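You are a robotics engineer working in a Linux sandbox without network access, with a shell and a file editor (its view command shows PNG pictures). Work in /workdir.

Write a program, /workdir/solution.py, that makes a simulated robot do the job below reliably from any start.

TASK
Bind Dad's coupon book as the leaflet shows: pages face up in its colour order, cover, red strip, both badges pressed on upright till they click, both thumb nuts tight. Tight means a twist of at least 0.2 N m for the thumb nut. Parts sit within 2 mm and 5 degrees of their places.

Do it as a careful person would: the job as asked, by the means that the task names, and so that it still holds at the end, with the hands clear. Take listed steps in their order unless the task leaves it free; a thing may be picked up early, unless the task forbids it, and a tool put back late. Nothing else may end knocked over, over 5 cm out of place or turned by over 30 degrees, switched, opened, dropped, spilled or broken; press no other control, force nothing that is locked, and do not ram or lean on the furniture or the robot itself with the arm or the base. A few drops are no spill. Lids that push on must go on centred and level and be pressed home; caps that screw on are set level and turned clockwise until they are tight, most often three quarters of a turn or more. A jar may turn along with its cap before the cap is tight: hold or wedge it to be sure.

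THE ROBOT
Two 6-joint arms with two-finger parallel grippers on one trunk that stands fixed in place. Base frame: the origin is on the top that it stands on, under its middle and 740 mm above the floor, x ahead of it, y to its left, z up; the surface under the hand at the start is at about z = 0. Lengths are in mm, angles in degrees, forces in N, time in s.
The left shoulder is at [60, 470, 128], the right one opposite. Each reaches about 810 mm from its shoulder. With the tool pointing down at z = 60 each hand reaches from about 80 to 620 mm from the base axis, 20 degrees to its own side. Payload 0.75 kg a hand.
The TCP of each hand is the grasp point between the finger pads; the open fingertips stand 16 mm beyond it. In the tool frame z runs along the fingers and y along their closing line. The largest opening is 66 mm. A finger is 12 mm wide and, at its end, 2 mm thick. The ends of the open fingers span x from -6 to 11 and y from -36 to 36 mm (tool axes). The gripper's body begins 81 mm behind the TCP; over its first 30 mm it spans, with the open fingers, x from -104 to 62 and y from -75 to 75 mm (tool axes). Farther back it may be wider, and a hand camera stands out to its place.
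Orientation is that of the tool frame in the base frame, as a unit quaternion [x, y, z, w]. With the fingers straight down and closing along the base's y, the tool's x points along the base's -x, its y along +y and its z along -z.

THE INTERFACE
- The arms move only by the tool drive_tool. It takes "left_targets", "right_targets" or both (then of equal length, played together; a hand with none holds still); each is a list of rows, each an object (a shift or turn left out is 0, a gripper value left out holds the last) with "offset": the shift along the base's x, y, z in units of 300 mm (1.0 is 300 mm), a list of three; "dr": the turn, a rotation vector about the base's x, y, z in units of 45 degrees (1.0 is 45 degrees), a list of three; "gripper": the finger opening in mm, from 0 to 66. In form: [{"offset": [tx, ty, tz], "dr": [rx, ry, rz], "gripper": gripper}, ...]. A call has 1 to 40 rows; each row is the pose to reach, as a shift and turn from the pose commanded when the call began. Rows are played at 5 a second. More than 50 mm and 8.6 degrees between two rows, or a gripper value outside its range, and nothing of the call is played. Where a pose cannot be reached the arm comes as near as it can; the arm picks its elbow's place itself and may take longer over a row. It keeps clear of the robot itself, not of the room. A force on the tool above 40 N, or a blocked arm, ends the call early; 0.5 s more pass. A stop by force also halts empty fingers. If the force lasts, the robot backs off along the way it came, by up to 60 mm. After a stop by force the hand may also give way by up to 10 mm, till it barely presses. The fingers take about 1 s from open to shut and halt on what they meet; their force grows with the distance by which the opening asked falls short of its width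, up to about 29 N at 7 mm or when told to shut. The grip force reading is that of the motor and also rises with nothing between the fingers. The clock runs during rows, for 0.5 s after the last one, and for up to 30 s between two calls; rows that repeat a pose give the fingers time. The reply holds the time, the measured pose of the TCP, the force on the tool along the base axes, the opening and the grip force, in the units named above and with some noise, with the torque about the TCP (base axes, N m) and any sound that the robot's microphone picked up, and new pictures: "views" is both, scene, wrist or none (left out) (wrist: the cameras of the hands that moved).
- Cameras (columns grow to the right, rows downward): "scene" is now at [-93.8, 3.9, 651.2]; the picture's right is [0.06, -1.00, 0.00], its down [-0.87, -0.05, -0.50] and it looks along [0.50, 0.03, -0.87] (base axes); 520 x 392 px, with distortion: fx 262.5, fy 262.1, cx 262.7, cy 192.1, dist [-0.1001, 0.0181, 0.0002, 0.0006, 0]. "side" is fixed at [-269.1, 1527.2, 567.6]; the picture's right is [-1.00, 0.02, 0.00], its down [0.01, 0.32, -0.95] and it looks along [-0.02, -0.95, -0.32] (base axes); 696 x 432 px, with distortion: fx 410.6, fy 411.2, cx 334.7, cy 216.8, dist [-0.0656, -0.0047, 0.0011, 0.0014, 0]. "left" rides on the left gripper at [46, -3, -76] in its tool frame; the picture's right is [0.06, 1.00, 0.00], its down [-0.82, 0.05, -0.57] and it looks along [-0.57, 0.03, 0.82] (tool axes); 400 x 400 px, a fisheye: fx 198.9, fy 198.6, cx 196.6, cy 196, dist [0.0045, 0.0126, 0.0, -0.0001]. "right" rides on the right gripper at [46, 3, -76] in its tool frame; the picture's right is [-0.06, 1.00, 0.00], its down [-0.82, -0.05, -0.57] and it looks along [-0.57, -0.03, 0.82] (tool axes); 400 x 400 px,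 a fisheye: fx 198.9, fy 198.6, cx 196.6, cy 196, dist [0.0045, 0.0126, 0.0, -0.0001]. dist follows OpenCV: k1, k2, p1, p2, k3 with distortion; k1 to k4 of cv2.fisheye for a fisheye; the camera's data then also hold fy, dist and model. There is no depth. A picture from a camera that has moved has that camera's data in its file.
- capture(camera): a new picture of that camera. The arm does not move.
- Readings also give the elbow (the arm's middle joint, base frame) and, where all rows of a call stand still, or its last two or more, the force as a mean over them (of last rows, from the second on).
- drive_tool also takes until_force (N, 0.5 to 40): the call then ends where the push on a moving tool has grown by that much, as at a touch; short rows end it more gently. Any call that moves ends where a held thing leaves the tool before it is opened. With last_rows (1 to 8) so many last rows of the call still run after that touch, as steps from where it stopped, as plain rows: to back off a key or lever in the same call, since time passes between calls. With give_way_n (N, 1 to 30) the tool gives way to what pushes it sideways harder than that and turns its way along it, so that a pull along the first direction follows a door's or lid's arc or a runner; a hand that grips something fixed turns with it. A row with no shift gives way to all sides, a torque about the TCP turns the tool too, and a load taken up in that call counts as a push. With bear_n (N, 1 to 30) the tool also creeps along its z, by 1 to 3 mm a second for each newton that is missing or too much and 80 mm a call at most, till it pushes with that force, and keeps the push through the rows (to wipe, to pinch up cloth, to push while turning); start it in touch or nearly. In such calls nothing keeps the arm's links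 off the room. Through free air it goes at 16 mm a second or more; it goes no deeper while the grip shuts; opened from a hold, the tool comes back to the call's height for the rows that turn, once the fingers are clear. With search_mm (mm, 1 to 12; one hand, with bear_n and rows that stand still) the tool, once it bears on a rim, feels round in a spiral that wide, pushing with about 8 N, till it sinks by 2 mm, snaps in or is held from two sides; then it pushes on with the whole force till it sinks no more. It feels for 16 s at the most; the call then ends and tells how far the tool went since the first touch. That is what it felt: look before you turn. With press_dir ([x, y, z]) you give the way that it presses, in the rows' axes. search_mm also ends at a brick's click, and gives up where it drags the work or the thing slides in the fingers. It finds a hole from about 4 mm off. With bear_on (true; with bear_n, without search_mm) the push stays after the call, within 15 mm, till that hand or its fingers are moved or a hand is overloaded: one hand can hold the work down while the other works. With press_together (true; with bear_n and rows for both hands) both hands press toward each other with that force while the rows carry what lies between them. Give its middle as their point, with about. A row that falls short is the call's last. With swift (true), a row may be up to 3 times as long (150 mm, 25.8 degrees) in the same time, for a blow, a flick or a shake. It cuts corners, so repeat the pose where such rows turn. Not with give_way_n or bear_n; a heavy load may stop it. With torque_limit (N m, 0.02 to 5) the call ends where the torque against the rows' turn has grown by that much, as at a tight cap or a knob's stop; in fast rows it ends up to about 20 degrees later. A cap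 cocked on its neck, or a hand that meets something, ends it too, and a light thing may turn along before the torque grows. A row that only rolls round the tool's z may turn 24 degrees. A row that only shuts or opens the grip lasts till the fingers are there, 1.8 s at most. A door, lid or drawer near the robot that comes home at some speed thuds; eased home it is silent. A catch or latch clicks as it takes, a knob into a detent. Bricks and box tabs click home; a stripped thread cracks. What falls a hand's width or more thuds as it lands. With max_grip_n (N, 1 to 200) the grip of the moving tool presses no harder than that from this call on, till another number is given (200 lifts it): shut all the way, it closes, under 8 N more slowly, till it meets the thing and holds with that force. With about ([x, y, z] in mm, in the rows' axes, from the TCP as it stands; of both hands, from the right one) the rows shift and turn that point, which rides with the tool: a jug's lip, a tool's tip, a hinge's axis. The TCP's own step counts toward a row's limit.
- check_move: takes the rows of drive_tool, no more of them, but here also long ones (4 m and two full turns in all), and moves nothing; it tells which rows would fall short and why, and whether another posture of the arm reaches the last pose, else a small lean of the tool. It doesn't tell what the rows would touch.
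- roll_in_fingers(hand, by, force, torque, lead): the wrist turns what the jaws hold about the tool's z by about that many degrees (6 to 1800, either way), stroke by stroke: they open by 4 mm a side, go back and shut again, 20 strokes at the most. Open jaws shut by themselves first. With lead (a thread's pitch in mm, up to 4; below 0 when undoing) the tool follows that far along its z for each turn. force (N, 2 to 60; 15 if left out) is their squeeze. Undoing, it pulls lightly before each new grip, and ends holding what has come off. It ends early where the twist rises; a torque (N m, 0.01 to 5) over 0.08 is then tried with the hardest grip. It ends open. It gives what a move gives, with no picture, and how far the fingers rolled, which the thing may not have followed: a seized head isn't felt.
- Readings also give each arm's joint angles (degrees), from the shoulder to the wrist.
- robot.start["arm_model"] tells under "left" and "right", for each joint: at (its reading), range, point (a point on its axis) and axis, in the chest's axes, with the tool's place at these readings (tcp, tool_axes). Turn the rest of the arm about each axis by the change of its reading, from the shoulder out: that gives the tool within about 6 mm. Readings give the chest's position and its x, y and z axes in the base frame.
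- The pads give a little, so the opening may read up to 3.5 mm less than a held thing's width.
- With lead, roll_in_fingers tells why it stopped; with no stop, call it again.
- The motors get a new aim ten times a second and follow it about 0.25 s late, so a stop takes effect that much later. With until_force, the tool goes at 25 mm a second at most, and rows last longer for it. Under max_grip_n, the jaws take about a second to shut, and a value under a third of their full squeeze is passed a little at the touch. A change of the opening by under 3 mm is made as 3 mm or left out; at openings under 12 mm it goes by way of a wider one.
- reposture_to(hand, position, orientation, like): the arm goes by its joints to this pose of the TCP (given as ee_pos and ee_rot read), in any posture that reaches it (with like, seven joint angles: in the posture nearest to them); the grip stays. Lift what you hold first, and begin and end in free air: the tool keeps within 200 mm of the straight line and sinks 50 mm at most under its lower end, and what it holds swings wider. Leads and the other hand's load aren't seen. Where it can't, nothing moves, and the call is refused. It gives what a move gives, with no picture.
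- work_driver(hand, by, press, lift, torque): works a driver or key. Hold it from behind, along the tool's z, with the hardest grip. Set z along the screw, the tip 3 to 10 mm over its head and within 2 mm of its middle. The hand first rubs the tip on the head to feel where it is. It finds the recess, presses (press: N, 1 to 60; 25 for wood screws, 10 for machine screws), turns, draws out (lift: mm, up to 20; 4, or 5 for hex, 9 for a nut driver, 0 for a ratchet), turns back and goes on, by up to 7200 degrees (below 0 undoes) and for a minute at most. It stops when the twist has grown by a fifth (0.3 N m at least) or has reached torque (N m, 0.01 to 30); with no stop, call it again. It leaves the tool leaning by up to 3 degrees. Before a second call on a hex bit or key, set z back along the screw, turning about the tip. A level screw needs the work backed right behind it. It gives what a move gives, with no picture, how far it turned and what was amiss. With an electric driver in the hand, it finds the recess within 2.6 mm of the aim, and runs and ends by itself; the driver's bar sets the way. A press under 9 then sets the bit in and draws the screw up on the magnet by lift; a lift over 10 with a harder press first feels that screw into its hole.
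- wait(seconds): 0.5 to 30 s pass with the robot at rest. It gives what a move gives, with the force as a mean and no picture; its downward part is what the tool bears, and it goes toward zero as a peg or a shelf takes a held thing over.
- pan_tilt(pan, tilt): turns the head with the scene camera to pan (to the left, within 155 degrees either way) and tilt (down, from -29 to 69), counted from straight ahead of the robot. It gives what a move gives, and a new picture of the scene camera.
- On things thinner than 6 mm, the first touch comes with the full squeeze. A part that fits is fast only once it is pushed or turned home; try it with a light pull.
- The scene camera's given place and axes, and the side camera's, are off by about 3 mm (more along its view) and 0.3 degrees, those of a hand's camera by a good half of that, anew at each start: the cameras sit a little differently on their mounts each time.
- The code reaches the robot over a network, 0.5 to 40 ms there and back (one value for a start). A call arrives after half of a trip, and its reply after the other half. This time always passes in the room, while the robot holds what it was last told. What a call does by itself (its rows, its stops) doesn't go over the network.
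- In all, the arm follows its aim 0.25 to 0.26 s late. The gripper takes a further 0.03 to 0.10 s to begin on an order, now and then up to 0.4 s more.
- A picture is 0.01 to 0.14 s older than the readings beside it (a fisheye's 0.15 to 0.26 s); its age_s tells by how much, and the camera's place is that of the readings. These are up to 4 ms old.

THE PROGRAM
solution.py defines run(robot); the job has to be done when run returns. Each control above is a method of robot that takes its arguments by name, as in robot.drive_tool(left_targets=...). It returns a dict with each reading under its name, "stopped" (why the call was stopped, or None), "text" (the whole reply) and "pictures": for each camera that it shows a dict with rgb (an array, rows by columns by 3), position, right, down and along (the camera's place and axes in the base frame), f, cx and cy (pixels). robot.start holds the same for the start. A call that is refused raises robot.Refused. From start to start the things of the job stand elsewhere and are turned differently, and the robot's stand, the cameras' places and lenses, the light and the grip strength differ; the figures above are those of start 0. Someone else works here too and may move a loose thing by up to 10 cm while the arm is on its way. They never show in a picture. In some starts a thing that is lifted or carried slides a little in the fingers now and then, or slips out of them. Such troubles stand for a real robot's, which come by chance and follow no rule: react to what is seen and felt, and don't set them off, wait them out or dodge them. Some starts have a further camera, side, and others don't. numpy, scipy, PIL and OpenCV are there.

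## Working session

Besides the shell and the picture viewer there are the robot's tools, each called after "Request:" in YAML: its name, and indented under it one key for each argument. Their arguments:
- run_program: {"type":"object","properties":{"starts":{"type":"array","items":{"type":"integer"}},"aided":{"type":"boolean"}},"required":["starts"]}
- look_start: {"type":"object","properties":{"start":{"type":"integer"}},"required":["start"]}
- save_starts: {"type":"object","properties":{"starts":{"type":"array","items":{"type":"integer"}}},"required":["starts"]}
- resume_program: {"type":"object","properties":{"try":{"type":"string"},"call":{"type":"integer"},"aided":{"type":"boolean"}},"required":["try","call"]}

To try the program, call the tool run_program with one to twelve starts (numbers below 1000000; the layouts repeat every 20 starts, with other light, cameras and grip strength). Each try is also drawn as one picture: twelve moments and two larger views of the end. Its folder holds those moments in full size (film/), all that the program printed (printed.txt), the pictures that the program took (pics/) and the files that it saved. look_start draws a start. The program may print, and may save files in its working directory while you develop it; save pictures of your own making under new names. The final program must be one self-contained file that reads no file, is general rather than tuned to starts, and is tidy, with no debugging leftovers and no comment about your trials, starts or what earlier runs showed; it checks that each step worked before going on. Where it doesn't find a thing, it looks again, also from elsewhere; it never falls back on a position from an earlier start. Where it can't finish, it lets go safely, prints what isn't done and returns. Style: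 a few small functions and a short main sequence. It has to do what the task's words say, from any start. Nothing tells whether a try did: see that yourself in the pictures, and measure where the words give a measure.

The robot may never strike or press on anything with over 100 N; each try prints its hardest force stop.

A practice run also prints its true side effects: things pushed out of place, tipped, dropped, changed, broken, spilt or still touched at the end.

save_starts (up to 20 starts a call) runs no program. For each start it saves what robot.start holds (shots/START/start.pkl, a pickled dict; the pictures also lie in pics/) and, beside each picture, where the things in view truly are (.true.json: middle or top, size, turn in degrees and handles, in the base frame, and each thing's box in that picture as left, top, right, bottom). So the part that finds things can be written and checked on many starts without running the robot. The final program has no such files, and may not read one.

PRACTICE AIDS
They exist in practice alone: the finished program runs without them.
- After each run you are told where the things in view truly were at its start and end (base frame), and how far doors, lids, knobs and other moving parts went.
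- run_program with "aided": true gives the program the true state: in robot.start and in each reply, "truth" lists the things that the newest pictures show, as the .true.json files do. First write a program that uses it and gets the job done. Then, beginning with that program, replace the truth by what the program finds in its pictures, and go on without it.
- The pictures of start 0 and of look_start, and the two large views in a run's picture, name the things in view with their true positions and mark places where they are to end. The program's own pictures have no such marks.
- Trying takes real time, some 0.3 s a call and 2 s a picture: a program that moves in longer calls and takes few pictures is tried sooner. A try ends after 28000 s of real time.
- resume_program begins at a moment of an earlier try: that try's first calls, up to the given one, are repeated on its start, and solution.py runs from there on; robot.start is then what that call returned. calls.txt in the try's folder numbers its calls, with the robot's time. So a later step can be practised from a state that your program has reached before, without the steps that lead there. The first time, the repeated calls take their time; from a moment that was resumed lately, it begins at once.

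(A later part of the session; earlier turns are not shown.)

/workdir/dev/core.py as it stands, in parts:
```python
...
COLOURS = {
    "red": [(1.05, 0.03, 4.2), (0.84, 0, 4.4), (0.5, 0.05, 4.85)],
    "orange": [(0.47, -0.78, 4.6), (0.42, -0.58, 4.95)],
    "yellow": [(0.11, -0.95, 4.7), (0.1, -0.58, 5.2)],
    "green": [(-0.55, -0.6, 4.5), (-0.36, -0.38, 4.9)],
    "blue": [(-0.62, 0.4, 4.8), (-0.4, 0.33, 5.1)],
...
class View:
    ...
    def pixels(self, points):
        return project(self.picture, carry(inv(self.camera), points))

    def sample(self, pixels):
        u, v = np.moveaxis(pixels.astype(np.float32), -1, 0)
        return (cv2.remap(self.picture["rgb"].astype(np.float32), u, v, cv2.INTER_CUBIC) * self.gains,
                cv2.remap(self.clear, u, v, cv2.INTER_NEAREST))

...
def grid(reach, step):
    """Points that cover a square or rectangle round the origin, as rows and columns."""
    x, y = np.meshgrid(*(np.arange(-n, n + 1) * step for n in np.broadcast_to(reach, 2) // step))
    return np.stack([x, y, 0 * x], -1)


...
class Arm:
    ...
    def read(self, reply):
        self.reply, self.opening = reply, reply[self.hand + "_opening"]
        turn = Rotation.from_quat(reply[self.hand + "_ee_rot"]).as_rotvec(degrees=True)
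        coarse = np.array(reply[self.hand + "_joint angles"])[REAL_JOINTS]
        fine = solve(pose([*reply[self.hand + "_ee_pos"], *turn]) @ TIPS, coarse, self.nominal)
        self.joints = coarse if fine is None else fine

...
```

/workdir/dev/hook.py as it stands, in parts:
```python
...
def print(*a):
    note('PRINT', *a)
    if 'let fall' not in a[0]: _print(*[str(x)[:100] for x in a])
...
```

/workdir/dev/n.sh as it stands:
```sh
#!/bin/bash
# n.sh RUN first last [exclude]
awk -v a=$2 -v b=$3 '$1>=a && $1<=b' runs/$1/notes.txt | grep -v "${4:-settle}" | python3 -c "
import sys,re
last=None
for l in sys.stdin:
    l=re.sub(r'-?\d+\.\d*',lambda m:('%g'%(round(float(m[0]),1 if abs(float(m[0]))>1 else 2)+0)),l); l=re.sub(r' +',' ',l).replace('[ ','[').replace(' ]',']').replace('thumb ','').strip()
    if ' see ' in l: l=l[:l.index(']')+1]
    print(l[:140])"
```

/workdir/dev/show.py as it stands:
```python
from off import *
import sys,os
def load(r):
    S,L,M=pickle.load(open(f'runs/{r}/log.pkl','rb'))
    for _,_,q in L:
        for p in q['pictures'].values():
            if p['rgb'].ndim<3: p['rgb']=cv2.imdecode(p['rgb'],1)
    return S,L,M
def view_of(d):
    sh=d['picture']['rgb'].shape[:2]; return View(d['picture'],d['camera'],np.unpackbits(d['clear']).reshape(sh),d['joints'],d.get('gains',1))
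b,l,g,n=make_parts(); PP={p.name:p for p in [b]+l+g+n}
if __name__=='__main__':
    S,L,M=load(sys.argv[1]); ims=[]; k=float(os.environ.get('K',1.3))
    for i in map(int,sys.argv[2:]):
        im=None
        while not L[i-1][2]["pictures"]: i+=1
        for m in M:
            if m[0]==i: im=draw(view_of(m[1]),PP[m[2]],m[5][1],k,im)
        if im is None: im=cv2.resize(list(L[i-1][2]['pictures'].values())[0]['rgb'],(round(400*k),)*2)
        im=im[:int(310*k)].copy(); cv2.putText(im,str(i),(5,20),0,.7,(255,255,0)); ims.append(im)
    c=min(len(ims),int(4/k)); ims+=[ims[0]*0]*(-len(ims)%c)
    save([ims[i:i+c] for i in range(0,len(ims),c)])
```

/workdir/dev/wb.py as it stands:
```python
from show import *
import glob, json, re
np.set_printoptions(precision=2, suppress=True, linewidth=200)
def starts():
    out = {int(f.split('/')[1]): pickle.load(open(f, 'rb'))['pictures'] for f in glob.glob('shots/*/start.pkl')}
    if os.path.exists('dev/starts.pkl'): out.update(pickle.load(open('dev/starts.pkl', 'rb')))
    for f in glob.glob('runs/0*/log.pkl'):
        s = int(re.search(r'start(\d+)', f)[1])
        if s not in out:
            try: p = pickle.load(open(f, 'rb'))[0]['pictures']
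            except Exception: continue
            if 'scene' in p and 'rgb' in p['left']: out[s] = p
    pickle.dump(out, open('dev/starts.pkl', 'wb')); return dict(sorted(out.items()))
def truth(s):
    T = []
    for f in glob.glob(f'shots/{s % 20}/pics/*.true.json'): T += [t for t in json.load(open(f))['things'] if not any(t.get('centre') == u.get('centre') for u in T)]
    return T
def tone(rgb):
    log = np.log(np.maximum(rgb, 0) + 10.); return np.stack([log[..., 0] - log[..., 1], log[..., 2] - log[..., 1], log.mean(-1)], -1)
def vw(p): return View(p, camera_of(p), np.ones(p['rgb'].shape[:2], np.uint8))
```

View /workdir/v/a.png

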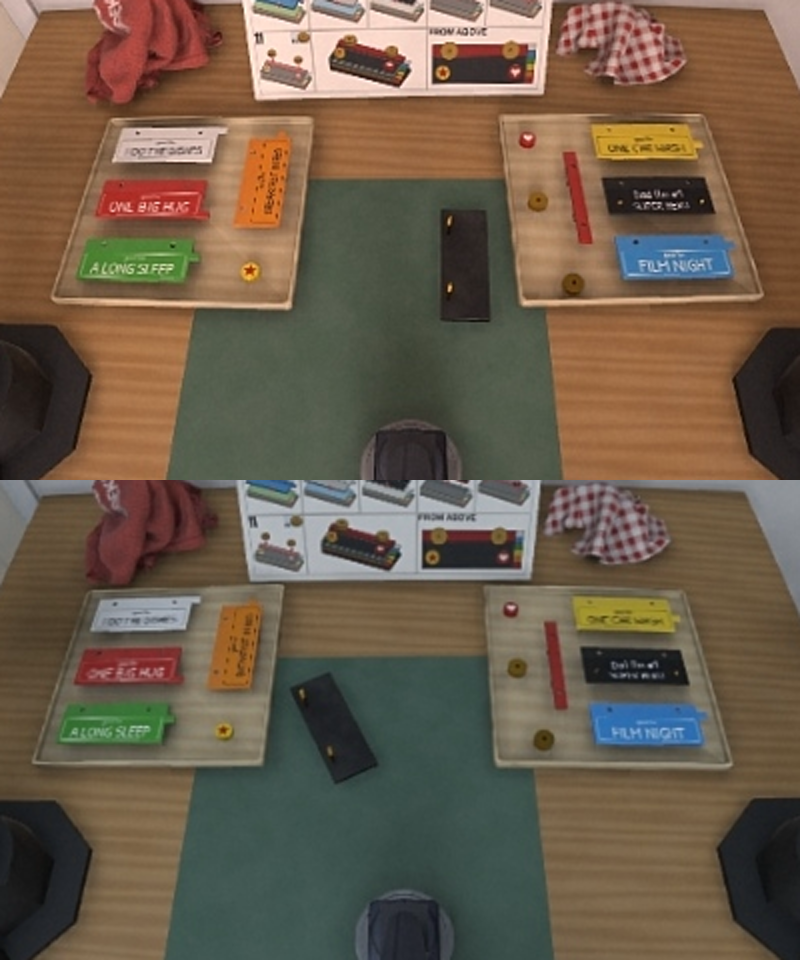

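```bash
cd /workdir && grep -n "=====" runs/045_start124/notes.txt | head -14; dev/n.sh 045_start124 235 420 "settle\|sink\|  see " | head -90
```

```text
30:34 ===== back board left 50.8
52:55 ===== red page left 142.2
94:91 ===== orange page left 219.8
137:127 ===== yellow page right 92.8
178:163 ===== green page left 297.1
220:199 ===== blue page right 374.7
265:238 ===== white page left 451.0
304:272 ===== cover right 535.1
343:306 ===== strip right 675.8
390:350 ===== star badge left 609.5
445:413 ===== star badge left 874.2
466:432 ===== star badge left 914.1
488:455 ===== star badge left 957.5
504:466 ===== star badge left 979.9
237 measured blue page 0.97 [234.9 5.4 23.3] 178.8 [0.01 -0.18]
237 facing [[76, 92.8], [17.8, 19.3]]
237 SEATED? blue page [-0.16 -0.47 0.2 0 0 -0.04]
238 covers -1
238 LIFT blue page 0.2 [-0.16 -0.47 0.2 0 0 -0.04]
238 CHECKPOINT 6
238 ===== white page left 451
243 measured white page 0.96 [446.6 383 21.4] -88.5 [-0.17 0.95]
243 facing [[131.8, 124.5], [18.6, 45.2]]
247 measured blue page 0.97 [238 7.1 22.5] 179.6 [-0.76 0.55]
247 facing [[100.8, 104.5], [19.8, 25.6]]
247 SEATED? white page [208.6 375.9 -4.2 0 0 91.9]
255 gripped white page 56.9 [-1.9 -0.97 9.6 -0.05 0.14 -179.7]
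258 held white page 0.93 [-2.3 0.02 9.9 0.22 -0.2 -180]
264 held white page 0.96 [-2.3 0.06 10.1 -0.81 0.3 180]
264 PROBE white page -7 [-0.41 0.06 -7.5 -0.37 -0.51 0.01]
271 measured white page 0.97 [239.1 6 25.6] 179.7 [-0.58 0.17]
271 facing [[133, 134.2], [32.3, 36.5]]
271 SEATED? white page [0.41 -1.4 -0.01 0 0 0.02]
272 covers -1
272 LIFT white page -0.01 [0.41 -1.4 -0.01 0 0 0.02]
272 CHECKPOINT 7
272 ===== cover right 535.1
277 measured cover 1 [357.6 -306.9 21.2] -91 [0.18 -0.33]
277 facing [[130.8, 125.2], [6.7, 19.7]]
281 measured white page 0.97 [235.8 4.4 26.2] 178.8 [0.24 -0.24]
281 facing [[89.4, 112.3], [24.8, 27.8]]
281 SEATED? cover [121.8 -311.3 -8 0 0 90.2]
289 gripped cover 56.9 [-1.1 0.02 9.6 -0.25 0.65 -179.9]
292 held cover 1 [-1.2 -0.15 10.6 -0.21 0.65 -180]
298 held cover 1 [-1 -0.06 10.6 0.54 0.02 180]
298 PROBE cover -5.7 [0.26 0.1 -6 -0.59 0.07 0.03]
305 measured cover 0.93 [236.1 4.8 28.6] 178.8 [0.95 -0.09]
305 facing [[106.6, 143.3], [42.1, 23.3]]
305 SEATED? cover [0.8 0.37 -0.51 0 0 0.03]
306 covers -1
306 LIFT cover -0.51 [0.8 0.37 -0.51 0 0 0.03]
306 CHECKPOINT 8
306 ===== strip right 675.8
310 measured strip 1 [359.1 -199.9 23.1] -1 [-0.25 0.9]
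314 measured cover 0.97 [236.3 4.7 28.9] 178.8 [1.1 -0.13]
314 facing [[101.6, 131.5], [40.7, 21.5]]
314 SEATED? strip [123.2 -184.7 -10.7 0 0 -179.8]
322 gripped strip 14.8 [-1.9 1.6 9.1 0.03 0.23 -0.02]
325 held strip 1 [-1.5 0.05 11.3 -0.17 0.37 -0.06]
330 held strip 1 [-1.4 -0.03 11.6 -0.01 0.33 -0.16]
330 PROBE strip -5.9 [-0.09 0.1 -6 -0.36 -0.05 -0.15]
337 measured strip 0.98 [235.5 -14.6 38.1] 178.8 [-0.06 0.2]
337 SEATED? strip [0.32 0.67 4.3 0 0 -0.06]
338 covers -1
338 LIFT strip 4.3 [0.32 0.67 4.3 0 0 -0.06]
343 bear 11 [1.6, 2.2, 7.2] [235.2 -14.2 33.3]
349 measured strip 0.95 [235.4 -16.9 34] 179.1 [0.93 -0.43]
349 SEATED? strip [0.16 -1.6 0.18 0 0 0.2]
350 covers -0.99
350 LIFT strip 0.18 [0.16 -1.6 0.18 0 0 0.2]
350 CHECKPOINT 9
350 ===== star badge left 609.5
355 measured star badge 1 [261 231.1 13.1] 1.5 [-0.02 0]
359 measured strip 0.72 [240.8 -15 40.1] 179.7 [7.7 -0.67]
359 facing [[146.2, 140.6], [21, 30.5]]
359 SEATED? star badge [-34 214.4 -31 0 0 91.9]
368 gripped star badge 20.7 [-2.3 -0.03 6.5 -0.03 0.14 -14.6]
369 held star badge 1 [-2.2 0.16 6.6 -0.03 0.15 -14.6]
372 held star badge 1 [-2.3 0.16 6.6 -0.03 0.16 -14.4]
372 base 0.69 [1 -2.4 0 -0.01 0 2.1]
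377 held star badge 1 [-2.4 0.14 7.2 -0.03 0.16 -14.3]
377 PROBE star badge -7.6 [0.54 0.71 -7.6 0.02 -0.22 0.05]
378 bear 17 [-0.3, -1, 14.7] [298.6 14.2 31.8]
379 bear 23 [3.9, -7.6, 22.5] [298.5 14.8 30.6]
380 bear 28 [1.3, -4.3, 27.8] [297.8 15.6 27.7]
381 ease [1.5, -5.7, 12] [297.8 15.7 28.1]
383 PRESSED False
387 measured star badge 0.8 [301.6 19.1 40] -92.4 [0.02 -0.03]
387 SEATED? star badge [5.1 2.7 -4 0 0 0.13]
393 bear 28 [1.3, -1.3, 21.5] [302.5 18.4 40.2]
395 ease [-0.5, 0.3, 4.7] [304.1 19.4 40.1]
401 bear 32 [4.3, -9.7, 31.9] [302.1 18.9 39.9]
403 ease [3.1, -3.7, 7.7] [303.3 19.4 40.4]
410 bear 35 [2.7, -7.4, 31.3] [302.1 20.4 37.1]
412 ease [0.7, -2.5, 8.7] [302.2 20.6 37.5]
413 PRINT star badge: the star badge does not click
413 ===== star badge left 874.2
417 measured star badge 1 [306.6 21.1 37.7] -95.8 [0 -0.01]
```

```bash
cd /workdir && dev/n.sh 045_start124 355 377 "settle\|sink" ; dev/n.sh 045_start124 413 713 "settle\|sink\|  see \|facing\|ease" | head -80; PYTHONPATH=$PYTHONPATH:dev K=1.6 python3 dev/show.py 045_start124 357 359 372 387
```

```text
355 see star badge 0.65 1 [262.2 231.1 9.2 0 0 1.6]
355 see star badge 0.65 1 [262.2 231.1 9.2 0 0 1.6]
355 measured star badge 1 [261 231.1 13.1] 1.5 [-0.02 0]
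357 see strip 1 1 [235.6 -14.4 40 0.84 2.1 179.6]
357 see strip 1 1 [239.5 -15 32.7 1.1 1.5 179.9]
359 see strip 1 0.96 [239.1 -15.4 34.3 2.2 -0.82 179.8]
359 see strip 1 0.96 [238.9 -15.3 33.8 1.1 -0.84 179.8]
359 measured strip 0.72 [240.8 -15 40.1] 179.7 [7.7 -0.67]
359 facing [[146.2, 140.6], [21, 30.5]]
359 SEATED? star badge [-34 214.4 -31 0 0 91.9]
362 see star badge 0.57 1 [261.6 230.8 12.8 -0.01 0.01 1.6]
362 see star badge 0.57 1 [261.6 230.8 12.8 -0.01 0.01 1.6]
368 gripped star badge 20.7 [-2.3 -0.03 6.5 -0.03 0.14 -14.6]
369 held star badge 1 [-2.2 0.16 6.6 -0.03 0.15 -14.6]
372 held star badge 1 [-2.3 0.16 6.6 -0.03 0.16 -14.4]
372 see strip 1 0.94 [241.2 -13.1 40 11.9 -0.83 177]
372 see strip 1 0.94 [241.2 -13.1 40 11.9 -0.83 177]
372 base 0.69 [1 -2.4 0 -0.01 0 2.1]
377 held star badge 1 [-2.4 0.14 7.2 -0.03 0.16 -14.3]
377 PROBE star badge -7.6 [0.54 0.71 -7.6 0.02 -0.22 0.05]
413 PRINT star badge: the star badge does not click
413 ===== star badge left 874.2
417 measured star badge 1 [306.6 21.1 37.7] -95.8 [0 -0.01]
421 measured strip 0.97 [239.5 -14.6 32.7] 179.4 [-1 -3.2]
421 SEATED? star badge [12.8 4.2 0.96 0 0 -5.2]
430 gripped star badge 24.4 [-1.2 -0.38 7.6 0.05 0.2 -5.3]
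430 PRINT star badge: the fingers missed the star badge
432 ===== star badge left 914.1
436 measured star badge 1 [308.9 22.1 37.8] -101.4 [0 -0.01]
440 measured strip 0.99 [241.9 -14.2 33] 179.2 [-0.83 0.39]
440 SEATED? star badge [12.6 5 0.84 0 0 -10.6]
448 gripped star badge 20.8 [-0.54 0.34 5.8 -0.2 0.09 34]
449 held star badge 1 [-0.32 0.13 5.8 -0.19 0.1 34]
450 PRINT star badge: the star badge may have come aslant into the fingers
452 held star badge 1 [-0.21 0.13 5.5 -0.19 0.11 34]
455 ===== star badge left 957.5
459 measured star badge 1 [260.1 233.6 12.2] 1.4 [-0.02 0]
463 measured strip 0.98 [241.3 -14.2 32.6] 179.5 [-1.2 0.04]
463 SEATED? star badge [-35.5 216.2 -24.5 0 0 91.9]
466 PRINT star badge: the star badge has moved
466 ===== star badge left 979.9
474 glimpse star badge [286 175.7 18.1] [-37.7 0.28 -0.29 -0.56 133 -4.3 -99.8 39.6] [-1 0 -0.89 -1]
476 SEARCH star badge [343.1 244.6 15 0 0 0]
480 measured star badge 1 [343.1 244.9 13.9] 7.1 [-0.01 0]
484 measured strip 0.99 [241.3 -14.3 32.9] 179.5 [-1.3 0.69]
484 SEATED? star badge [47.5 227.7 -23 0 0 97.6]
494 gripped star badge 20.8 [-1.3 -1.3 4.8 -0.32 0.07 51.8]
495 held star badge 0.97 [-0.51 0.16 4.8 -0.31 0.08 51.1]
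498 held star badge 1 [-0.47 0.17 4.7 -0.31 0.09 51]
498 base 1 [0 0.64 -0.01 -0.01 0 -0.05]
505 held star badge 1 [-0.66 0.16 5.2 -0.31 0.09 50.9]
505 PROBE star badge -4.2 [1.1 -2 -4.2 -0.67 -0.34 -0.47]
506 bear 17 [2.3, -6.7, 14.4] [297.3 15.3 31.6]
507 bear 23 [-1, 2.6, 18.7] [297.4 15.5 31]
508 bear 28 [3.3, -11.7, 30.8] [297.1 16.1 27.9]
511 PRESSED False
515 measured star badge 1 [295.7 20.8 39.7] -88 [-0.01 0]
515 SEATED? star badge [-1 3.3 2.8 0 0 2.6]
515 ===== star badge right 767.1
520 measured star badge 1 [292.7 17.5 40.5] -89.1 [0.01 -0.01]
524 measured strip 0.98 [237.8 -13.6 34.2] 179.1 [0.85 -1.8]
524 SEATED? star badge [0.38 -0.08 2.3 0 0 1.8]
533 gripped star badge 20.7 [-1.4 0.5 6.3 -0.05 -0.15 164.7]
534 held star badge 0.94 [-1.1 0 6.2 -0.04 -0.15 166]
537 held star badge 0.8 [-1.1 0.02 6.2 -0.03 -0.15 166.1]
537 base 0.93 [0.51 0.28 -0.25 -0.05 0.03 -0.11]
546 held star badge 0.89 [-0.94 0.01 6.1 -0.01 -0.15 165.9]
546 PROBE star badge -2.2 [0.6 1.6 -2.2 0.42 -0.35 -0.11]
549 held star badge 0.8 [-0.96 0 6.1 0 -0.15 165.8]
549 base 0.97 [0.43 0.1 -0.25 -0.05 0.06 -0.37]
556 held star badge 0.94 [-0.86 -0.02 5.9 0.02 -0.14 166]
556 PROBE star badge -2.7 [1.3 1.4 -2.7 0.54 -0.18 0.31]
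559 held star badge 0.8 [-0.89 0 5.9 0.03 -0.14 165.9]
559 base 0.91 [0.89 0.18 -0.14 -0.02 0.04 -0.3]
566 held star badge 0.89 [-0.79 -0.01 5.8 0.04 -0.14 165.9]
566 PROBE star badge -2.5 [0.35 1.6 -2.5 0.12 -0.15 -0.06]
569 held star badge 0.81 [-0.81 -0.02 5.8 0.05 -0.14 165.9]
569 base 0.93 [0.87 0.32 0.04 0 0.02 -0.38]
575 held star badge 0.91 [-0.77 -0.02 5.7 0.06 -0.14 165.8]
575 PROBE star badge -2.5 [0.83 1.1 -2.5 0.03 -0.25 -0.04]
578 held star badge 0.86 [-0.79 -0.01 5.7 0.07 -0.14 165.8]
578 base 0.89 [0.93 0.34 -0.08 -0.01 0.06 -0.58]
584 held star badge 0.81 [-0.11 -0.02 6.3 0.09 -0.14 164.3]
584 PROBE star badge -0.09 [0.82 3.8 -0.09 0.81 -0.71 -1.4]
587 held star badge 0.78 [-0.06 0.01 6.2 0.11 -0.14 164.3]
587 base 0.96 [0.96 0.27 -0.03 0 0.07 -0.62]
594 held star badge 0.83 [-0.06 -0.07 5.9 0.13 -0.14 164.3]
594 PROBE star badge -2.7 [1.3 1.2 -2.7 0.32 -0.37 0.1]
597 held star badge 0.81 [0 -0.1 5.7 0.15 -0.14 164.6]
597 PRINT star badge: the book has moved
599 ===== star badge left 1081.4
604 measured star badge 0.96 [242 47.5 35.8] -98.7 [0.03 0]
610 measured strip 0.68 [204.2 57.8 30.1] 124.8 [-4.7 5.5]
610 SEATED? star badge [94.9 -36.4 1.7 0 0 -133.4]
618 gripped star badge 20.8 [-0.42 -0.67 5.3 -0.19 -0.24 -8.4]
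619 held star badge 0.64 [-0.41 0.1 5.6 -0.19 -0.26 -8.3]
620 PRINT star badge: the star badge may have come aslant into the fingers
622 held star badge 0.83 [-0.79 0.09 6.3 -0.18 -0.27 -8.4]
626 ===== star badge left 1282.7
630 measured star badge 1 [344.9 246.2 14.4] 5 [-0.01 0]
```

View /workdir/v/a.png

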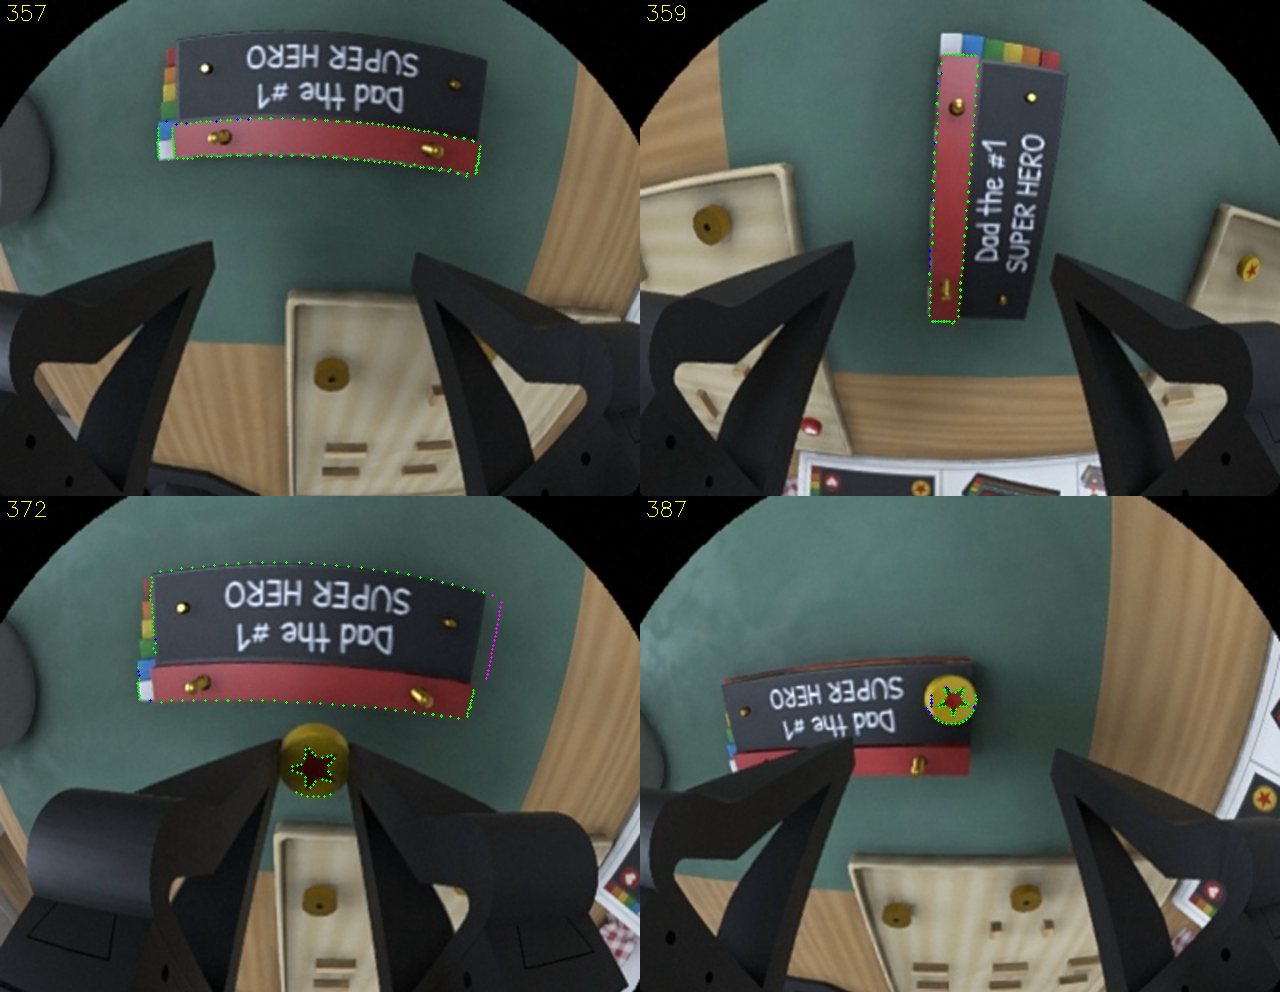

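```bash
cd /workdir && python3 - <<'EOF'
import glob,re,numpy as np,collections
np.set_printoptions(precision=2,suppress=True,linewidth=200)
stat=collections.Counter(); P=[]
for f in sorted(glob.glob('runs/0[2-4]*/notes.txt')):
    if int(f[5:8])<29: continue
    seq=[];name=None
    for l in open(f):
        if '=====' in l:
            if seq and name and 'badge' in name:
                if sum(s.startswith('P') for s in seq)>1 or 'False' in seq or not any('CLICK' in s for s in seq): print(f[5:-10],name,' '.join(seq)[:200])
                else: stat[' '.join(re.sub(r'\(.*\)','',s) for s in seq)]+=1; P.append(float(re.search(r'P\((.*?),',' '.join(seq))[1]))
            seq=[]; name=' '.join(l.split()[2:-1])
        if m:=re.match(r'\d+\s+PROBE .*? (-?[\d.]+) \[(.*)\]',l): g=np.array(m[2].split(),float); seq.append(f'P({m[1]},{np.hypot(*g[:2]):.1f})')
        if m:=re.match(r'\d+\s+bear (\d+) \[.*?, .*?, (.*?)\]',l): seq.append(f'b{m[1]}({m[2]})')
        if 'TEXT heard' in l and ('snap' in l or 'click' in l): seq.append('CLICK')
        if 'TEXT heard' in l and 'pop' in l: seq.append('pop')
        if 'PRESSED' in l: seq.append(l.split()[-1])
print(stat); print(np.percentile(P,[0,5,25,50,75,95,100]))
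M=collections.defaultdict(list)
for f in sorted(glob.glob('runs/045*/notes.txt')+glob.glob('runs/03[145]*/notes.txt')):
    if '121' in f or '124' in f: continue
    for l in open(f):
        if m:=re.match(r'\d+\s+measured (.*?) ([\d.]+) \[',l): M[m[1]].append(float(m[2]))
for k,v in M.items(): print(k,len(v),np.sort(v)[:6],np.percentile(v,[5,50]))
EOF
```

```text
029_start22 heart badge right P(-3.4,2.5) b17(14.8) b23(19.3) b28(26.7) b3(1.1) False CLICK b28(25.1) b3(6.5)
029_start24 star badge left P(-1.84,3.0) P(-5.3,2.1) b17(18.7) CLICK b23(16.0) b3(7.5) True
029_start25 heart badge right b3(-1.6) P(-1.0,2.3) P(-2.41,2.4) P(-2.52,1.7) P(-1.93,2.1) P(-2.68,1.1) P(-2.18,2.3) P(-2.64,1.0) P(-2.54,2.0) P(-2.61,1.5) P(-2.93,2.5) P(-0.95,3.3) P(-1.99,1.4)
029_start25 heart badge right b3(-1.9)
029_start25 heart badge right b3(-0.3)
029_start25 heart badge right b3(-3.0)
029_start33 star badge left P(-2.49,1.6) P(-3.08,1.6) b17(16.5) CLICK b23(17.0) b3(8.2) True
029_start37 star badge left b3(-6.4)
029_start37 star badge left b3(-5.0)
029_start37 heart badge right P(-1.18,1.9) P(-3.8,2.1) CLICK b17(16.3) b3(4.0) True
030_start43 star badge left P(-1.04,1.9) P(-4.6,1.8) CLICK b17(17.0) True
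030_start46 heart badge right P(-3.28,2.0) P(-3.7,2.7) b17(15.6) CLICK b23(20.0) True
031_start64 heart badge right P(-1.05,1.9) P(-4.21,2.2) b17(15.8) CLICK b23(20.5) True
031_start70 star badge left P(-1.32,0.9) P(-3.85,2.0) CLICK b17(15.0) True
031_start77 star badge left P(-0.89,1.7) P(-0.96,1.7)
031_start77 heart badge right P(-3.41,3.5) P(-3.14,2.2) b17(14.3) CLICK b23(20.3) True
031_start79 heart badge right P(-0.36,3.6) P(-3.9,2.0) b17(13.0) CLICK b23(23.6) True
034_start80 star badge left P(-2.49,1.3) P(0.31,2.0) P(-3.15,2.6) CLICK b17(14.6) True
035_start110 star badge right P(-4.34,2.0) P(-4.59,1.7) CLICK b17(19.0) True
035_start116 heart badge right P(-5.99,2.5) b17(18.4) b23(17.6) b28(17.8) False CLICK b28(35.0)
035_start119 star badge left P(0.29,3.1)
035_start119 star badge left P(-2.81,1.9)
039_start108 star badge left P(-0.78,2.1) P(-1.46,1.4) P(-1.2,1.7) P(-2.22,1.4) P(-2.54,2.3) P(-2.47,0.8) P(-2.05,1.4) P(-5.48,1.2) b17(14.9) b23(25.0) b28(28.4) FalseTraceback (most recent call last):
  File "<stdin>", line 11, in <module>
TypeError: 'NoneType' object is not subscriptable
```

```bash
cd /workdir && cat > dev/badges.py <<'EOF'
import glob,re,sys,numpy as np,collections
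np.set_printoptions(precision=2,suppress=True,linewidth=200)
stat=collections.Counter(); P=[]
for f in sorted(glob.glob('runs/0*/notes.txt')):
    if int(f[5:8])<29: continue
    seq=[];name=None
    for l in open(f):
        if '=====' in l:
            if seq and name and 'badge' in name and any(s.startswith('P') for s in seq):
                if sum(s.startswith('P') for s in seq)>1 or 'False' in seq or not any('CLICK' in s for s in seq):
                    if int(f[5:8])>=int(sys.argv[1]): print(f[5:-10],name,' '.join(seq)[:200])
                else: stat[' '.join(re.sub(r'\(.*\)','',s) for s in seq if not s.startswith('b3('))]+=1; P.append(float(re.search(r'P\((.*?),',' '.join(seq))[1]))
            seq=[]; name=' '.join(l.split()[2:-1])
        if m:=re.match(r'\d+\s+PROBE .*? (-?[\d.]+) \[(.*)\]',l): g=np.array(m[2].split(),float); seq.append(f'P({m[1]},{np.hypot(*g[:2]):.1f},{g[5]:.1f})')
        if m:=re.match(r'\d+\s+bear (\d+) \[.*?, .*?, (.*?)\]',l): seq.append(f'b{m[1]}({m[2]})')
        if 'TEXT heard' in l and ('snap' in l or 'click' in l): seq.append('CLICK')
        if 'TEXT heard' in l and 'pop' in l: seq.append('pop')
        if 'PRESSED' in l: seq.append(l.split()[-1])
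print(stat); print(np.percentile(P,[0,5,25,50,75,95,100]))
M=collections.defaultdict(list)
for f in sorted(glob.glob('runs/045*/notes.txt')+glob.glob('runs/03[145]*/notes.txt')):
    if '121' in f or '124' in f: continue
    for l in open(f):
        if m:=re.match(r'\d+\s+measured (.*?) ([\d.]+) \[',l): M[m[1]].append(float(m[2]))
for k,v in M.items(): print(k,len(v),np.sort(v)[:8],np.percentile(v,[5,50]))
EOF
python3 dev/badges.py 39; dev/n.sh 031_start77 0 2000 "settle\|sink\|  see \|facing\|ease" | grep -A26 "===== star" | head -50
```

```text
039_start108 star badge left P(-0.78,2.1,0.0) P(-1.46,1.4,0.7) P(-1.2,1.7,0.2) P(-2.22,1.4,1.4) P(-2.54,2.3,1.1) P(-2.47,0.8,0.0) P(-2.05,1.4,0.3) P(-5.48,1.2,0.2) b17(14.9) b23(25.0) b28(28.4) False
043_start113 heart badge right P(-2.99,2.8,2.7) P(-4.4,0.9,3.5) P(-0.8,1.6,2.4) P(-4.11,1.0,-0.4) b17(15.9) CLICK b23(25.5) True
045_start124 star badge left P(-7.61,0.9,0.1) b17(14.7) b23(22.5) b28(27.8) False b28(21.5) b32(31.9) b35(31.3)
045_start124 star badge left P(-4.25,2.3,-0.5) b17(14.4) b23(18.7) b28(30.8) False
045_start124 star badge right P(-2.22,1.7,-0.1) P(-2.67,1.9,0.3) P(-2.48,1.7,-0.1) P(-2.46,1.4,-0.0) P(-0.09,3.9,-1.4) P(-2.74,1.7,0.1)
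045_start124 star badge left P(0.48,2.3,-1.6) P(3.04,1.2,-0.6) P(-8.25,3.0,-0.3) b17(17.3) b23(24.8) b28(29.7)
045_start127 heart badge right P(-1.45,3.4,-0.3) CLICK P(-5.14,1.3,-0.4) True
045_start128 heart badge right P(-1.63,3.2,0.2) P(-4.56,2.6,0.5) CLICK b17(15.6) True
045_start129 heart badge right P(-2.9,1.9,-17.9) P(-3.22,2.3,-0.7) b17(16.3) CLICK b23(17.9) True
045_start131 heart badge right P(-1.47,2.5,0.9) P(-4.44,1.8,0.7) b17(13.9) CLICK b23(22.3) True
Counter({'P b17 CLICK b23 True': 46, 'P CLICK b17 True': 44, 'P b17 b23 CLICK b28 True': 8, 'CLICK P True': 1, 'P b17 b23 b28 CLICK True': 1})
[-5.76 -5.07 -4.62 -4.28 -3.97 -3.43 -3.1 ]
back board 121 [0.47 0.69 0.72 0.79 0.85 0.87 0.88 0.88] [0.88 0.96]
red page 133 [0.48 0.75 0.78 0.78 0.79 0.79 0.84 0.91] [0.88 0.95]
orange page 147 [0.09 0.1  0.17 0.2  0.23 0.26 0.26 0.28] [0.28 0.96]
yellow page 113 [0.86 0.94 0.94 0.95 0.95 0.95 0.95 0.95] [0.95 0.97]
green page 120 [0.72 0.82 0.88 0.89 0.9  0.9  0.91 0.93] [0.91 0.96]
blue page 114 [0.93 0.95 0.96 0.96 0.96 0.96 0.96 0.96] [0.96 0.97]
white page 123 [0.92 0.92 0.93 0.94 0.95 0.96 0.96 0.96] [0.96 0.97]
cover 129 [0.26 0.33 0.4  0.45 0.49 0.54 0.65 0.83] [0.72 0.97]
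strip 230 [0.23 0.26 0.35 0.36 0.41 0.43 0.48 0.48] [0.5  0.99]
star badge 193 [0.12 0.36 0.45 0.89 0.94 0.95 0.95 0.96] [0.97 1.  ]
heart badge 186 [0.23 0.24 0.27 0.49 0.81 0.86 0.9  0.9 ] [0.93 1.  ]
first thumb nut 166 [0.67 0.8  0.82 0.82 0.82 0.84 0.85 0.88] [0.89 0.98]
second thumb nut 150 [0.63 0.64 0.67 0.69 0.7  0.71 0.71 0.72] [0.72 0.99]
383 ===== star badge left 694.1
388 measured star badge 1 [223.6 236.4 14.8] -6.7 [-0.02 0]
392 measured strip 0.99 [235.4 -19.2 34.2] -179.8 [-0.29 -1.4]
392 SEATED? star badge [-65.7 223.4 -23.4 0 0 83.1]
400 gripped star badge 20.6 [-1.4 -1.8 6.4 0.32 0.51 -14.4]
401 held star badge 1 [-0.8 0.12 6.4 0.32 0.52 -14.2]
404 held star badge 0.81 [-2.7 0.04 4.8 0.26 0.56 -26.6]
404 base 1 [-0.14 0.43 -0.06 0.02 0 0.48]
409 held star badge 0.89 [-2.6 -0.02 4.5 0.26 0.58 -27]
409 PROBE star badge -0.89 [0.91 -1.5 -0.89 -0.97 0.15 -0.58]
412 held star badge 0.83 [-2.6 0.01 4.5 0.26 0.58 -26.8]
412 base 1 [-0.13 0.19 0.02 -0.01 0 -0.25]
428 held star badge 0.89 [-2.4 -0.01 4.2 0.26 0.59 -26.7]
428 PROBE star badge -0.96 [1.7 -0.1 -0.96 -0.3 -0.12 -0.05]
430 STOPPED stopped in row 7 (left hand): the held thing left the tool; the commanded pose is now the measured one
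430 PRINT star badge: stopped in row 7 (left hand): the held thing left the tool; the commanded pose is now the measured one
432 ===== star badge left 942.6
436 measured star badge 1 [248 -22.1 42.9] -112.5 [-0.01 0]
440 measured strip 0.95 [236.2 -19 33.7] 179.2 [-0.26 0.24]
440 SEATED? star badge [-42.7 -34.3 5.2 0 0 -21.7]
449 gripped star badge 20.6 [-1 -0.63 5.9 -0.13 0.19 -74.5]
450 held star badge 1 [0.18 0.1 6 -0.14 0.19 -75.3]
453 held star badge 1 [0.06 0.14 6.2 -0.14 0.2 -75.3]
453 base 1 [0.68 0.53 0.18 0.03 -0.01 -0.12]
462 held star badge 1 [0.01 0.15 6.4 -0.15 0.2 -75.2]
462 PROBE star badge -4.7 [1.6 -0.21 -4.7 -0.5 -0.43 -0.07]
463 bear 17 [-1.5, 3.6, 15.4] [293.1 11.6 30.5]
464 TEXT heard: snap
464 bear 23 [0.6, -3.9, 22] [292.7 12.2 29.4]
467 PRESSED True
471 measured star badge 1 [291.9 12.3 39.5] -91 [-0.01 -0.01]
471 SEATED? star badge [1.2 0.52 1.6 0 0 -0.34]
471 CHECKPOINT 10
471 ===== heart badge right 847.1
476 measured heart badge 0.99 [436.9 -165.5 15.5] -2.5 [0.01 -0.01]
480 measured strip 0.99 [235.8 -16.6 34.7] 179.5 [-0.31 -0.83]
480 SEATED? heart badge [254.8 -181.4 -23.2 0 0 88]
489 gripped heart badge 20.6 [-1.8 0.14 5.2 0.02 0.14 -14.1]
490 held heart badge 0.9 [-1.5 0.09 5.5 0.02 0.13 -14.9]
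493 held heart badge 0.97 [-1.8 0.14 5 0.02 0.14 -17]
493 base 0.85 [0.81 -0.2 0.08 0 -0.02 -0.39]
501 held heart badge 0.9 [-2.3 0.23 5.7 0 0.12 -34.6]
501 PROBE heart badge -3.4 [0.66 3.4 -3.4 0.73 0 -17.7]
```

```bash
cd /workdir && dev/n.sh 045_start124 498 512 "  see "; dev/n.sh 045_start124 537 547 "  see "; dev/n.sh 045_start124 587 599 "xx";  PYTHONPATH=$PYTHONPATH:dev K=1.3 python3 dev/show.py 045_start124 505 520 546 594 597 604
```

```text
498 held star badge 1 [-0.47 0.17 4.7 -0.31 0.09 51]
498 base 1 [0 0.64 -0.01 -0.01 0 -0.05]
501 settle [-1.2 1.1 -1 0.04 0.34 -0.41]
502 settle [-0.39 0.08 1.2 0.02 -0.17 0.32]
502 sink 7.8 -1.2 3.6
503 sink 3.6 2.5 8.5
504 sink 2.8 5.3 14.6
505 held star badge 1 [-0.66 0.16 5.2 -0.31 0.09 50.9]
505 PROBE star badge -4.2 [1.1 -2 -4.2 -0.67 -0.34 -0.47]
506 bear 17 [2.3, -6.7, 14.4] [297.3 15.3 31.6]
507 bear 23 [-1, 2.6, 18.7] [297.4 15.5 31]
508 bear 28 [3.3, -11.7, 30.8] [297.1 16.1 27.9]
509 ease [-2.8, 3.8, 6.4] [297.3 16.2 28.7]
511 PRESSED False
537 held star badge 0.8 [-1.1 0.02 6.2 -0.03 -0.15 166.1]
537 base 0.93 [0.51 0.28 -0.25 -0.05 0.03 -0.11]
540 settle [-0.35 0.49 0.58 0.02 0 -0.08]
541 settle [0.67 -0.31 -1.2 0.02 0 0.08]
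542 settle [-0.11 -0.67 -0.94 -0.21 -0.11 0.01]
543 settle [1.1 -0.9 -0.02 0.02 0 -0.08]
544 settle [-0.08 -0.11 -0.02 0 0.16 0.08]
544 sink 9 0.02 4.1
545 sink 5.4 5.4 13.2
546 held star badge 0.89 [-0.94 0.01 6.1 -0.01 -0.15 165.9]
546 PROBE star badge -2.2 [0.6 1.6 -2.2 0.42 -0.35 -0.11]
587 held star badge 0.78 [-0.06 0.01 6.2 0.11 -0.14 164.3]
587 see strip 1 1 [238.3 -13.2 33.7 0.02 -0.05 179.8]
587 see strip 1 1 [238.3 -13.2 33.7 0.02 -0.05 179.8]
587 base 0.96 [0.96 0.27 -0.03 0 0.07 -0.62]
590 settle [0.67 -0.22 0.25 0 -0.32 -0.08]
591 settle [-0.42 1.1 -0.35 0.28 0.05 0.01]
592 settle [-0.58 -0.03 -0.15 0.01 0.25 -0.09]
592 sink 9.2 0.16 2.8
593 sink 5 5.2 9.5
594 held star badge 0.83 [-0.06 -0.07 5.9 0.13 -0.14 164.3]
594 PROBE star badge -2.7 [1.3 1.2 -2.7 0.32 -0.37 0.1]
597 held star badge 0.81 [0 -0.1 5.7 0.15 -0.14 164.6]
597 see strip -1 0.83 [236 -13.4 33.8 0.03 -0.05 178.4]
597 see strip -0.2 0.22 [235.8 6 33.8 0.04 -0.03 124.4]
597 PRINT star badge: the book has moved
599 ===== star badge left 1081.4
```

View /workdir/v/a.png

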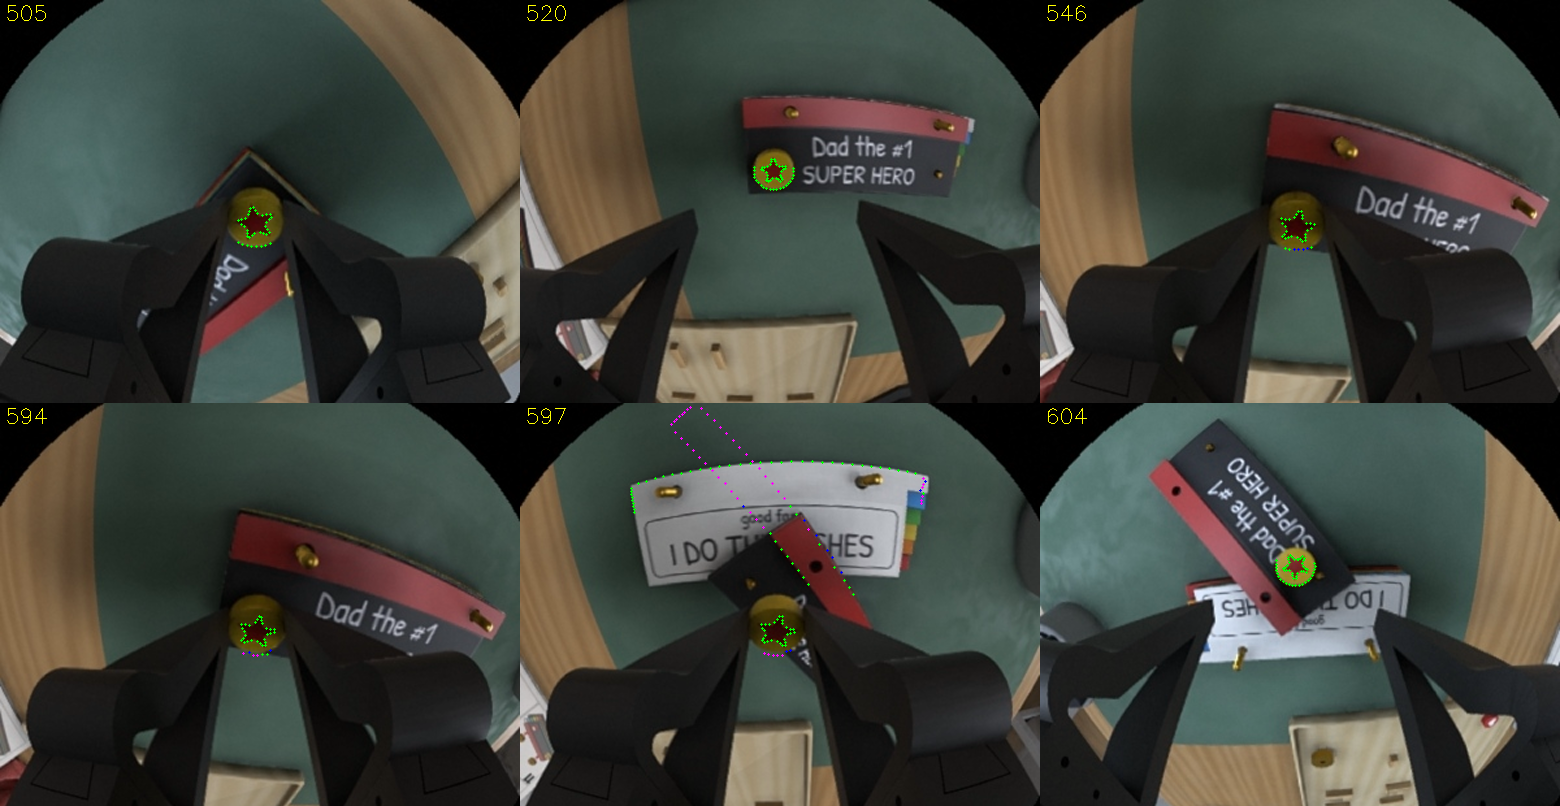

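```bash
cd /workdir && cat > dev/wb2.py <<'EOF'
from wb import *
S = starts()
PAL = np.vstack(list(COLOURS.values()))
def pal(p, cap=0.06):
    rgb = p['rgb'][4::8, 4::8].reshape(-1,3).astype(np.float32)
    rgb = cv2.resize(p['rgb'], (50,50), interpolation=cv2.INTER_AREA).reshape(-1,3).astype(np.float32)
    rgb = rgb[rgb.mean(1) > 50]
    def misfit(g): return norm((tone(rgb * g)[:, None] - PAL) * (1,1,0.1), axis=-1).min(1).clip(0, cap).mean()
    g = np.ones(3)
    for step in 0.04, 0.01:
        g = min((g * np.exp(step * np.array([r, 0, b])) for r in range(-7, 8) for b in range(-7, 8)), key=misfit)
    return g / g.mean()
def geo(p):
    v = vw(p); rgb, clear = v.sample(v.pixels(grid((100, 80), 5) + (180, 0, 0)))
    ok = (clear > 0) & (rgb.mean(-1) > 45)
    return np.median(rgb[ok], 0) if ok.sum() > 150 else np.full(3, np.nan)
if __name__ == '__main__':
    import time
    for c in ('scene','left','right'):
        t=time.time()
        G = np.array([geo(p[c]) for p in S.values()]); P = np.array([pal(p[c]) for p in S.values()])
        T0, T1 = tone(G), tone(G * P)
        print(c, 'raw', np.nanmin(T0,0), np.nanmax(T0,0), 'balanced', np.nanmedian(T1,0), np.nanmin(T1,0), np.nanmax(T1,0), np.nanstd(T1,0), (time.time()-t)/len(S))
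        i=list(S).index(121); print('  121', T0[i], T1[i], P[i])
EOF
PYTHONPATH=$PYTHONPATH:dev python3 dev/wb2.py
python3 - <<'EOF'
import glob,re,numpy as np,collections
np.set_printoptions(precision=2,suppress=True,linewidth=200)
M=collections.defaultdict(list); F=[]
for f in sorted(glob.glob('runs/045*/notes.txt')+glob.glob('runs/03[1459]*/notes.txt')):
    if '121' in f or '124' in f: continue
    L=open(f).read().split('\n')
    for i,l in enumerate(L):
        if (m:=re.match(r'\d+\s+measured (.*?) ([\d.]+) \[',l)) and float(m[2])>0.85:
            for k in L[i-4:i]:
                if (n:=re.match(r'\d+\s+see (.*?) (-?[\d.]+) ([\d.]+) \[',k)) and n[1]==m[1] and float(n[3])>0.85: M[m[1]].append(float(n[2]))
            if m[1]=='back board' and 'facing' in L[i+1]: F.append(sorted(np.sum(eval(L[i+1].split('facing')[1]),1)))
for k,v in M.items(): print(k,len(v),np.sort(v)[:8],np.percentile(v,[5,50]))
F=np.array(F); print(np.sort(F[:,1])[:8], np.sort(F[:,0])[-8:])
EOF
dev/n.sh 045_start121 64 104 "settle\|sink" | grep "see back"
```

```text
scene raw [-0.32 -0.18  4.18] [-0.09  0.07  4.65] balanced [-0.25 -0.07  4.44] [-0.27 -0.25  4.18] [-0.16 -0.04  4.65] [0.03 0.05 0.1 ] 0.6835885869132148
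  121 [-0.09 -0.18  4.41] [-0.24 -0.08  4.41] [0.85 1.01 1.14]
left raw [-0.36 -0.14  4.33] [-0.08  0.01  4.82] balanced [-0.25 -0.06  4.55] [-0.27 -0.08  4.32] [-0.2  -0.04  4.82] [0.01 0.01 0.11] 0.5532306591669719
  121 [-0.23 -0.08  4.53] [-0.24 -0.07  4.53] [0.98 1.   1.01]
right raw [-0.31 -0.13  4.26] [-0.16  0.02  4.83] balanced [-0.24 -0.05  4.59] [-0.27 -0.08  4.26] [-0.21 -0.03  4.83] [0.01 0.01 0.11] 0.5549862093395657
  121 [-0.16 -0.1   4.57] [-0.23 -0.06  4.57] [0.94 1.01 1.05]
back board 532 [0.1  0.66 0.66 0.68 0.68 0.68 0.68 0.68] [0.74 0.89]
red page 579 [0.69 0.77 0.87 0.87 0.87 0.87 0.87 0.87] [0.9  0.94]
orange page 523 [0.2  0.2  0.39 0.39 0.42 0.42 0.63 0.63] [0.77 0.93]
yellow page 543 [0.72 0.78 0.78 0.78 0.78 0.79 0.79 0.79] [0.92 0.98]
green page 536 [0.63 0.78 0.78 0.78 0.83 0.83 0.83 0.84] [0.86 0.92]
blue page 479 [0.85 0.85 0.86 0.86 0.86 0.86 0.86 0.86] [0.87 0.91]
white page 509 [0.54 0.54 0.57 0.57 0.58 0.58 0.66 0.66] [0.87 0.91]
cover 514 [0.69 0.69 0.7  0.71 0.71 0.72 0.72 0.72] [0.74 0.78]
strip 832 [0.29 0.57 0.57 0.61 0.63 0.63 0.69 0.69] [0.92 1.  ]
star badge 790 [0.1  0.1  0.21 0.21 0.51 0.51 0.51 0.51] [0.57 0.81]
heart badge 772 [0.38 0.54 0.54 0.56 0.56 0.62 0.62 0.67] [1. 1.]
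first thumb nut 649 [0.15 0.15 0.21 0.21 0.47 0.48 0.53 0.53] [1. 1.]
second thumb nut 563 [0.1  0.27 0.28 0.57 0.57 0.57 0.64 0.64] [0.91 1.  ]
[1.89 2.25 2.3  2.32 2.33 2.33 2.36 2.42] [0. 0. 0. 0. 0. 0. 0. 0.]
66 see back board -0.29 0.93 [428.2 336.6 10.4 -0.94 0.2 89.1]
66 see back board -0.26 0.81 [427.3 340.8 13.2 -7.6 4 87.3]
68 see back board -0.26 0.93 [427.4 330.1 11.4 1.9 -2 89]
68 see back board -0.26 0.93 [427.3 330.6 10.5 0.81 -1.2 89.3]
70 see back board -0.25 0.96 [425.2 330.4 20.6 -2.1 0.17 88.7]
70 see back board -0.28 0.97 [425 328.8 21.6 -0.02 -0.42 89.2]
73 see back board -0.15 0.82 [426.7 327.2 16.7 4.6 -4.9 90.1]
73 see back board -0.17 0.74 [426.3 327.2 16.7 4.6 -4.9 90.6]
88 see back board -0.26 0.78 [228.6 2.9 6 -0.47 0.48 178.8]
88 see back board -0.26 0.78 [228.6 2.9 6 -0.49 0.48 178.9]
90 see back board -0.22 0.78 [229 3.6 5.3 0.19 -0.46 178.8]
90 see back board -0.22 0.78 [229 3.6 5.3 0.19 -0.46 178.8]
96 see back board -0.21 0.78 [228.6 2.7 6 -0.42 0.21 178.9]
96 see back board -0.18 0.84 [216.6 3.9 -2.8 -14.2 -0.33 177.5]
98 see back board -0.29 0.72 [229.1 3 0.22 10.6 0.9 178]
98 see back board -0.29 0.78 [229 2.7 0.03 10.2 1.2 177.7]
100 see back board -0.16 0.68 [217.2 2.8 -0.54 -11.4 1.6 178.4]
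100 see back board -0.15 0.8 [217.9 3.6 -1.7 -10.3 4.2 177.7]
102 see back board -0.13 1 [225.8 -1.8 -6.3 -0.09 0.16 178.8]
102 see back board -0.13 1 [225.8 -1.8 -6.3 -0.09 0.17 178.8]
```

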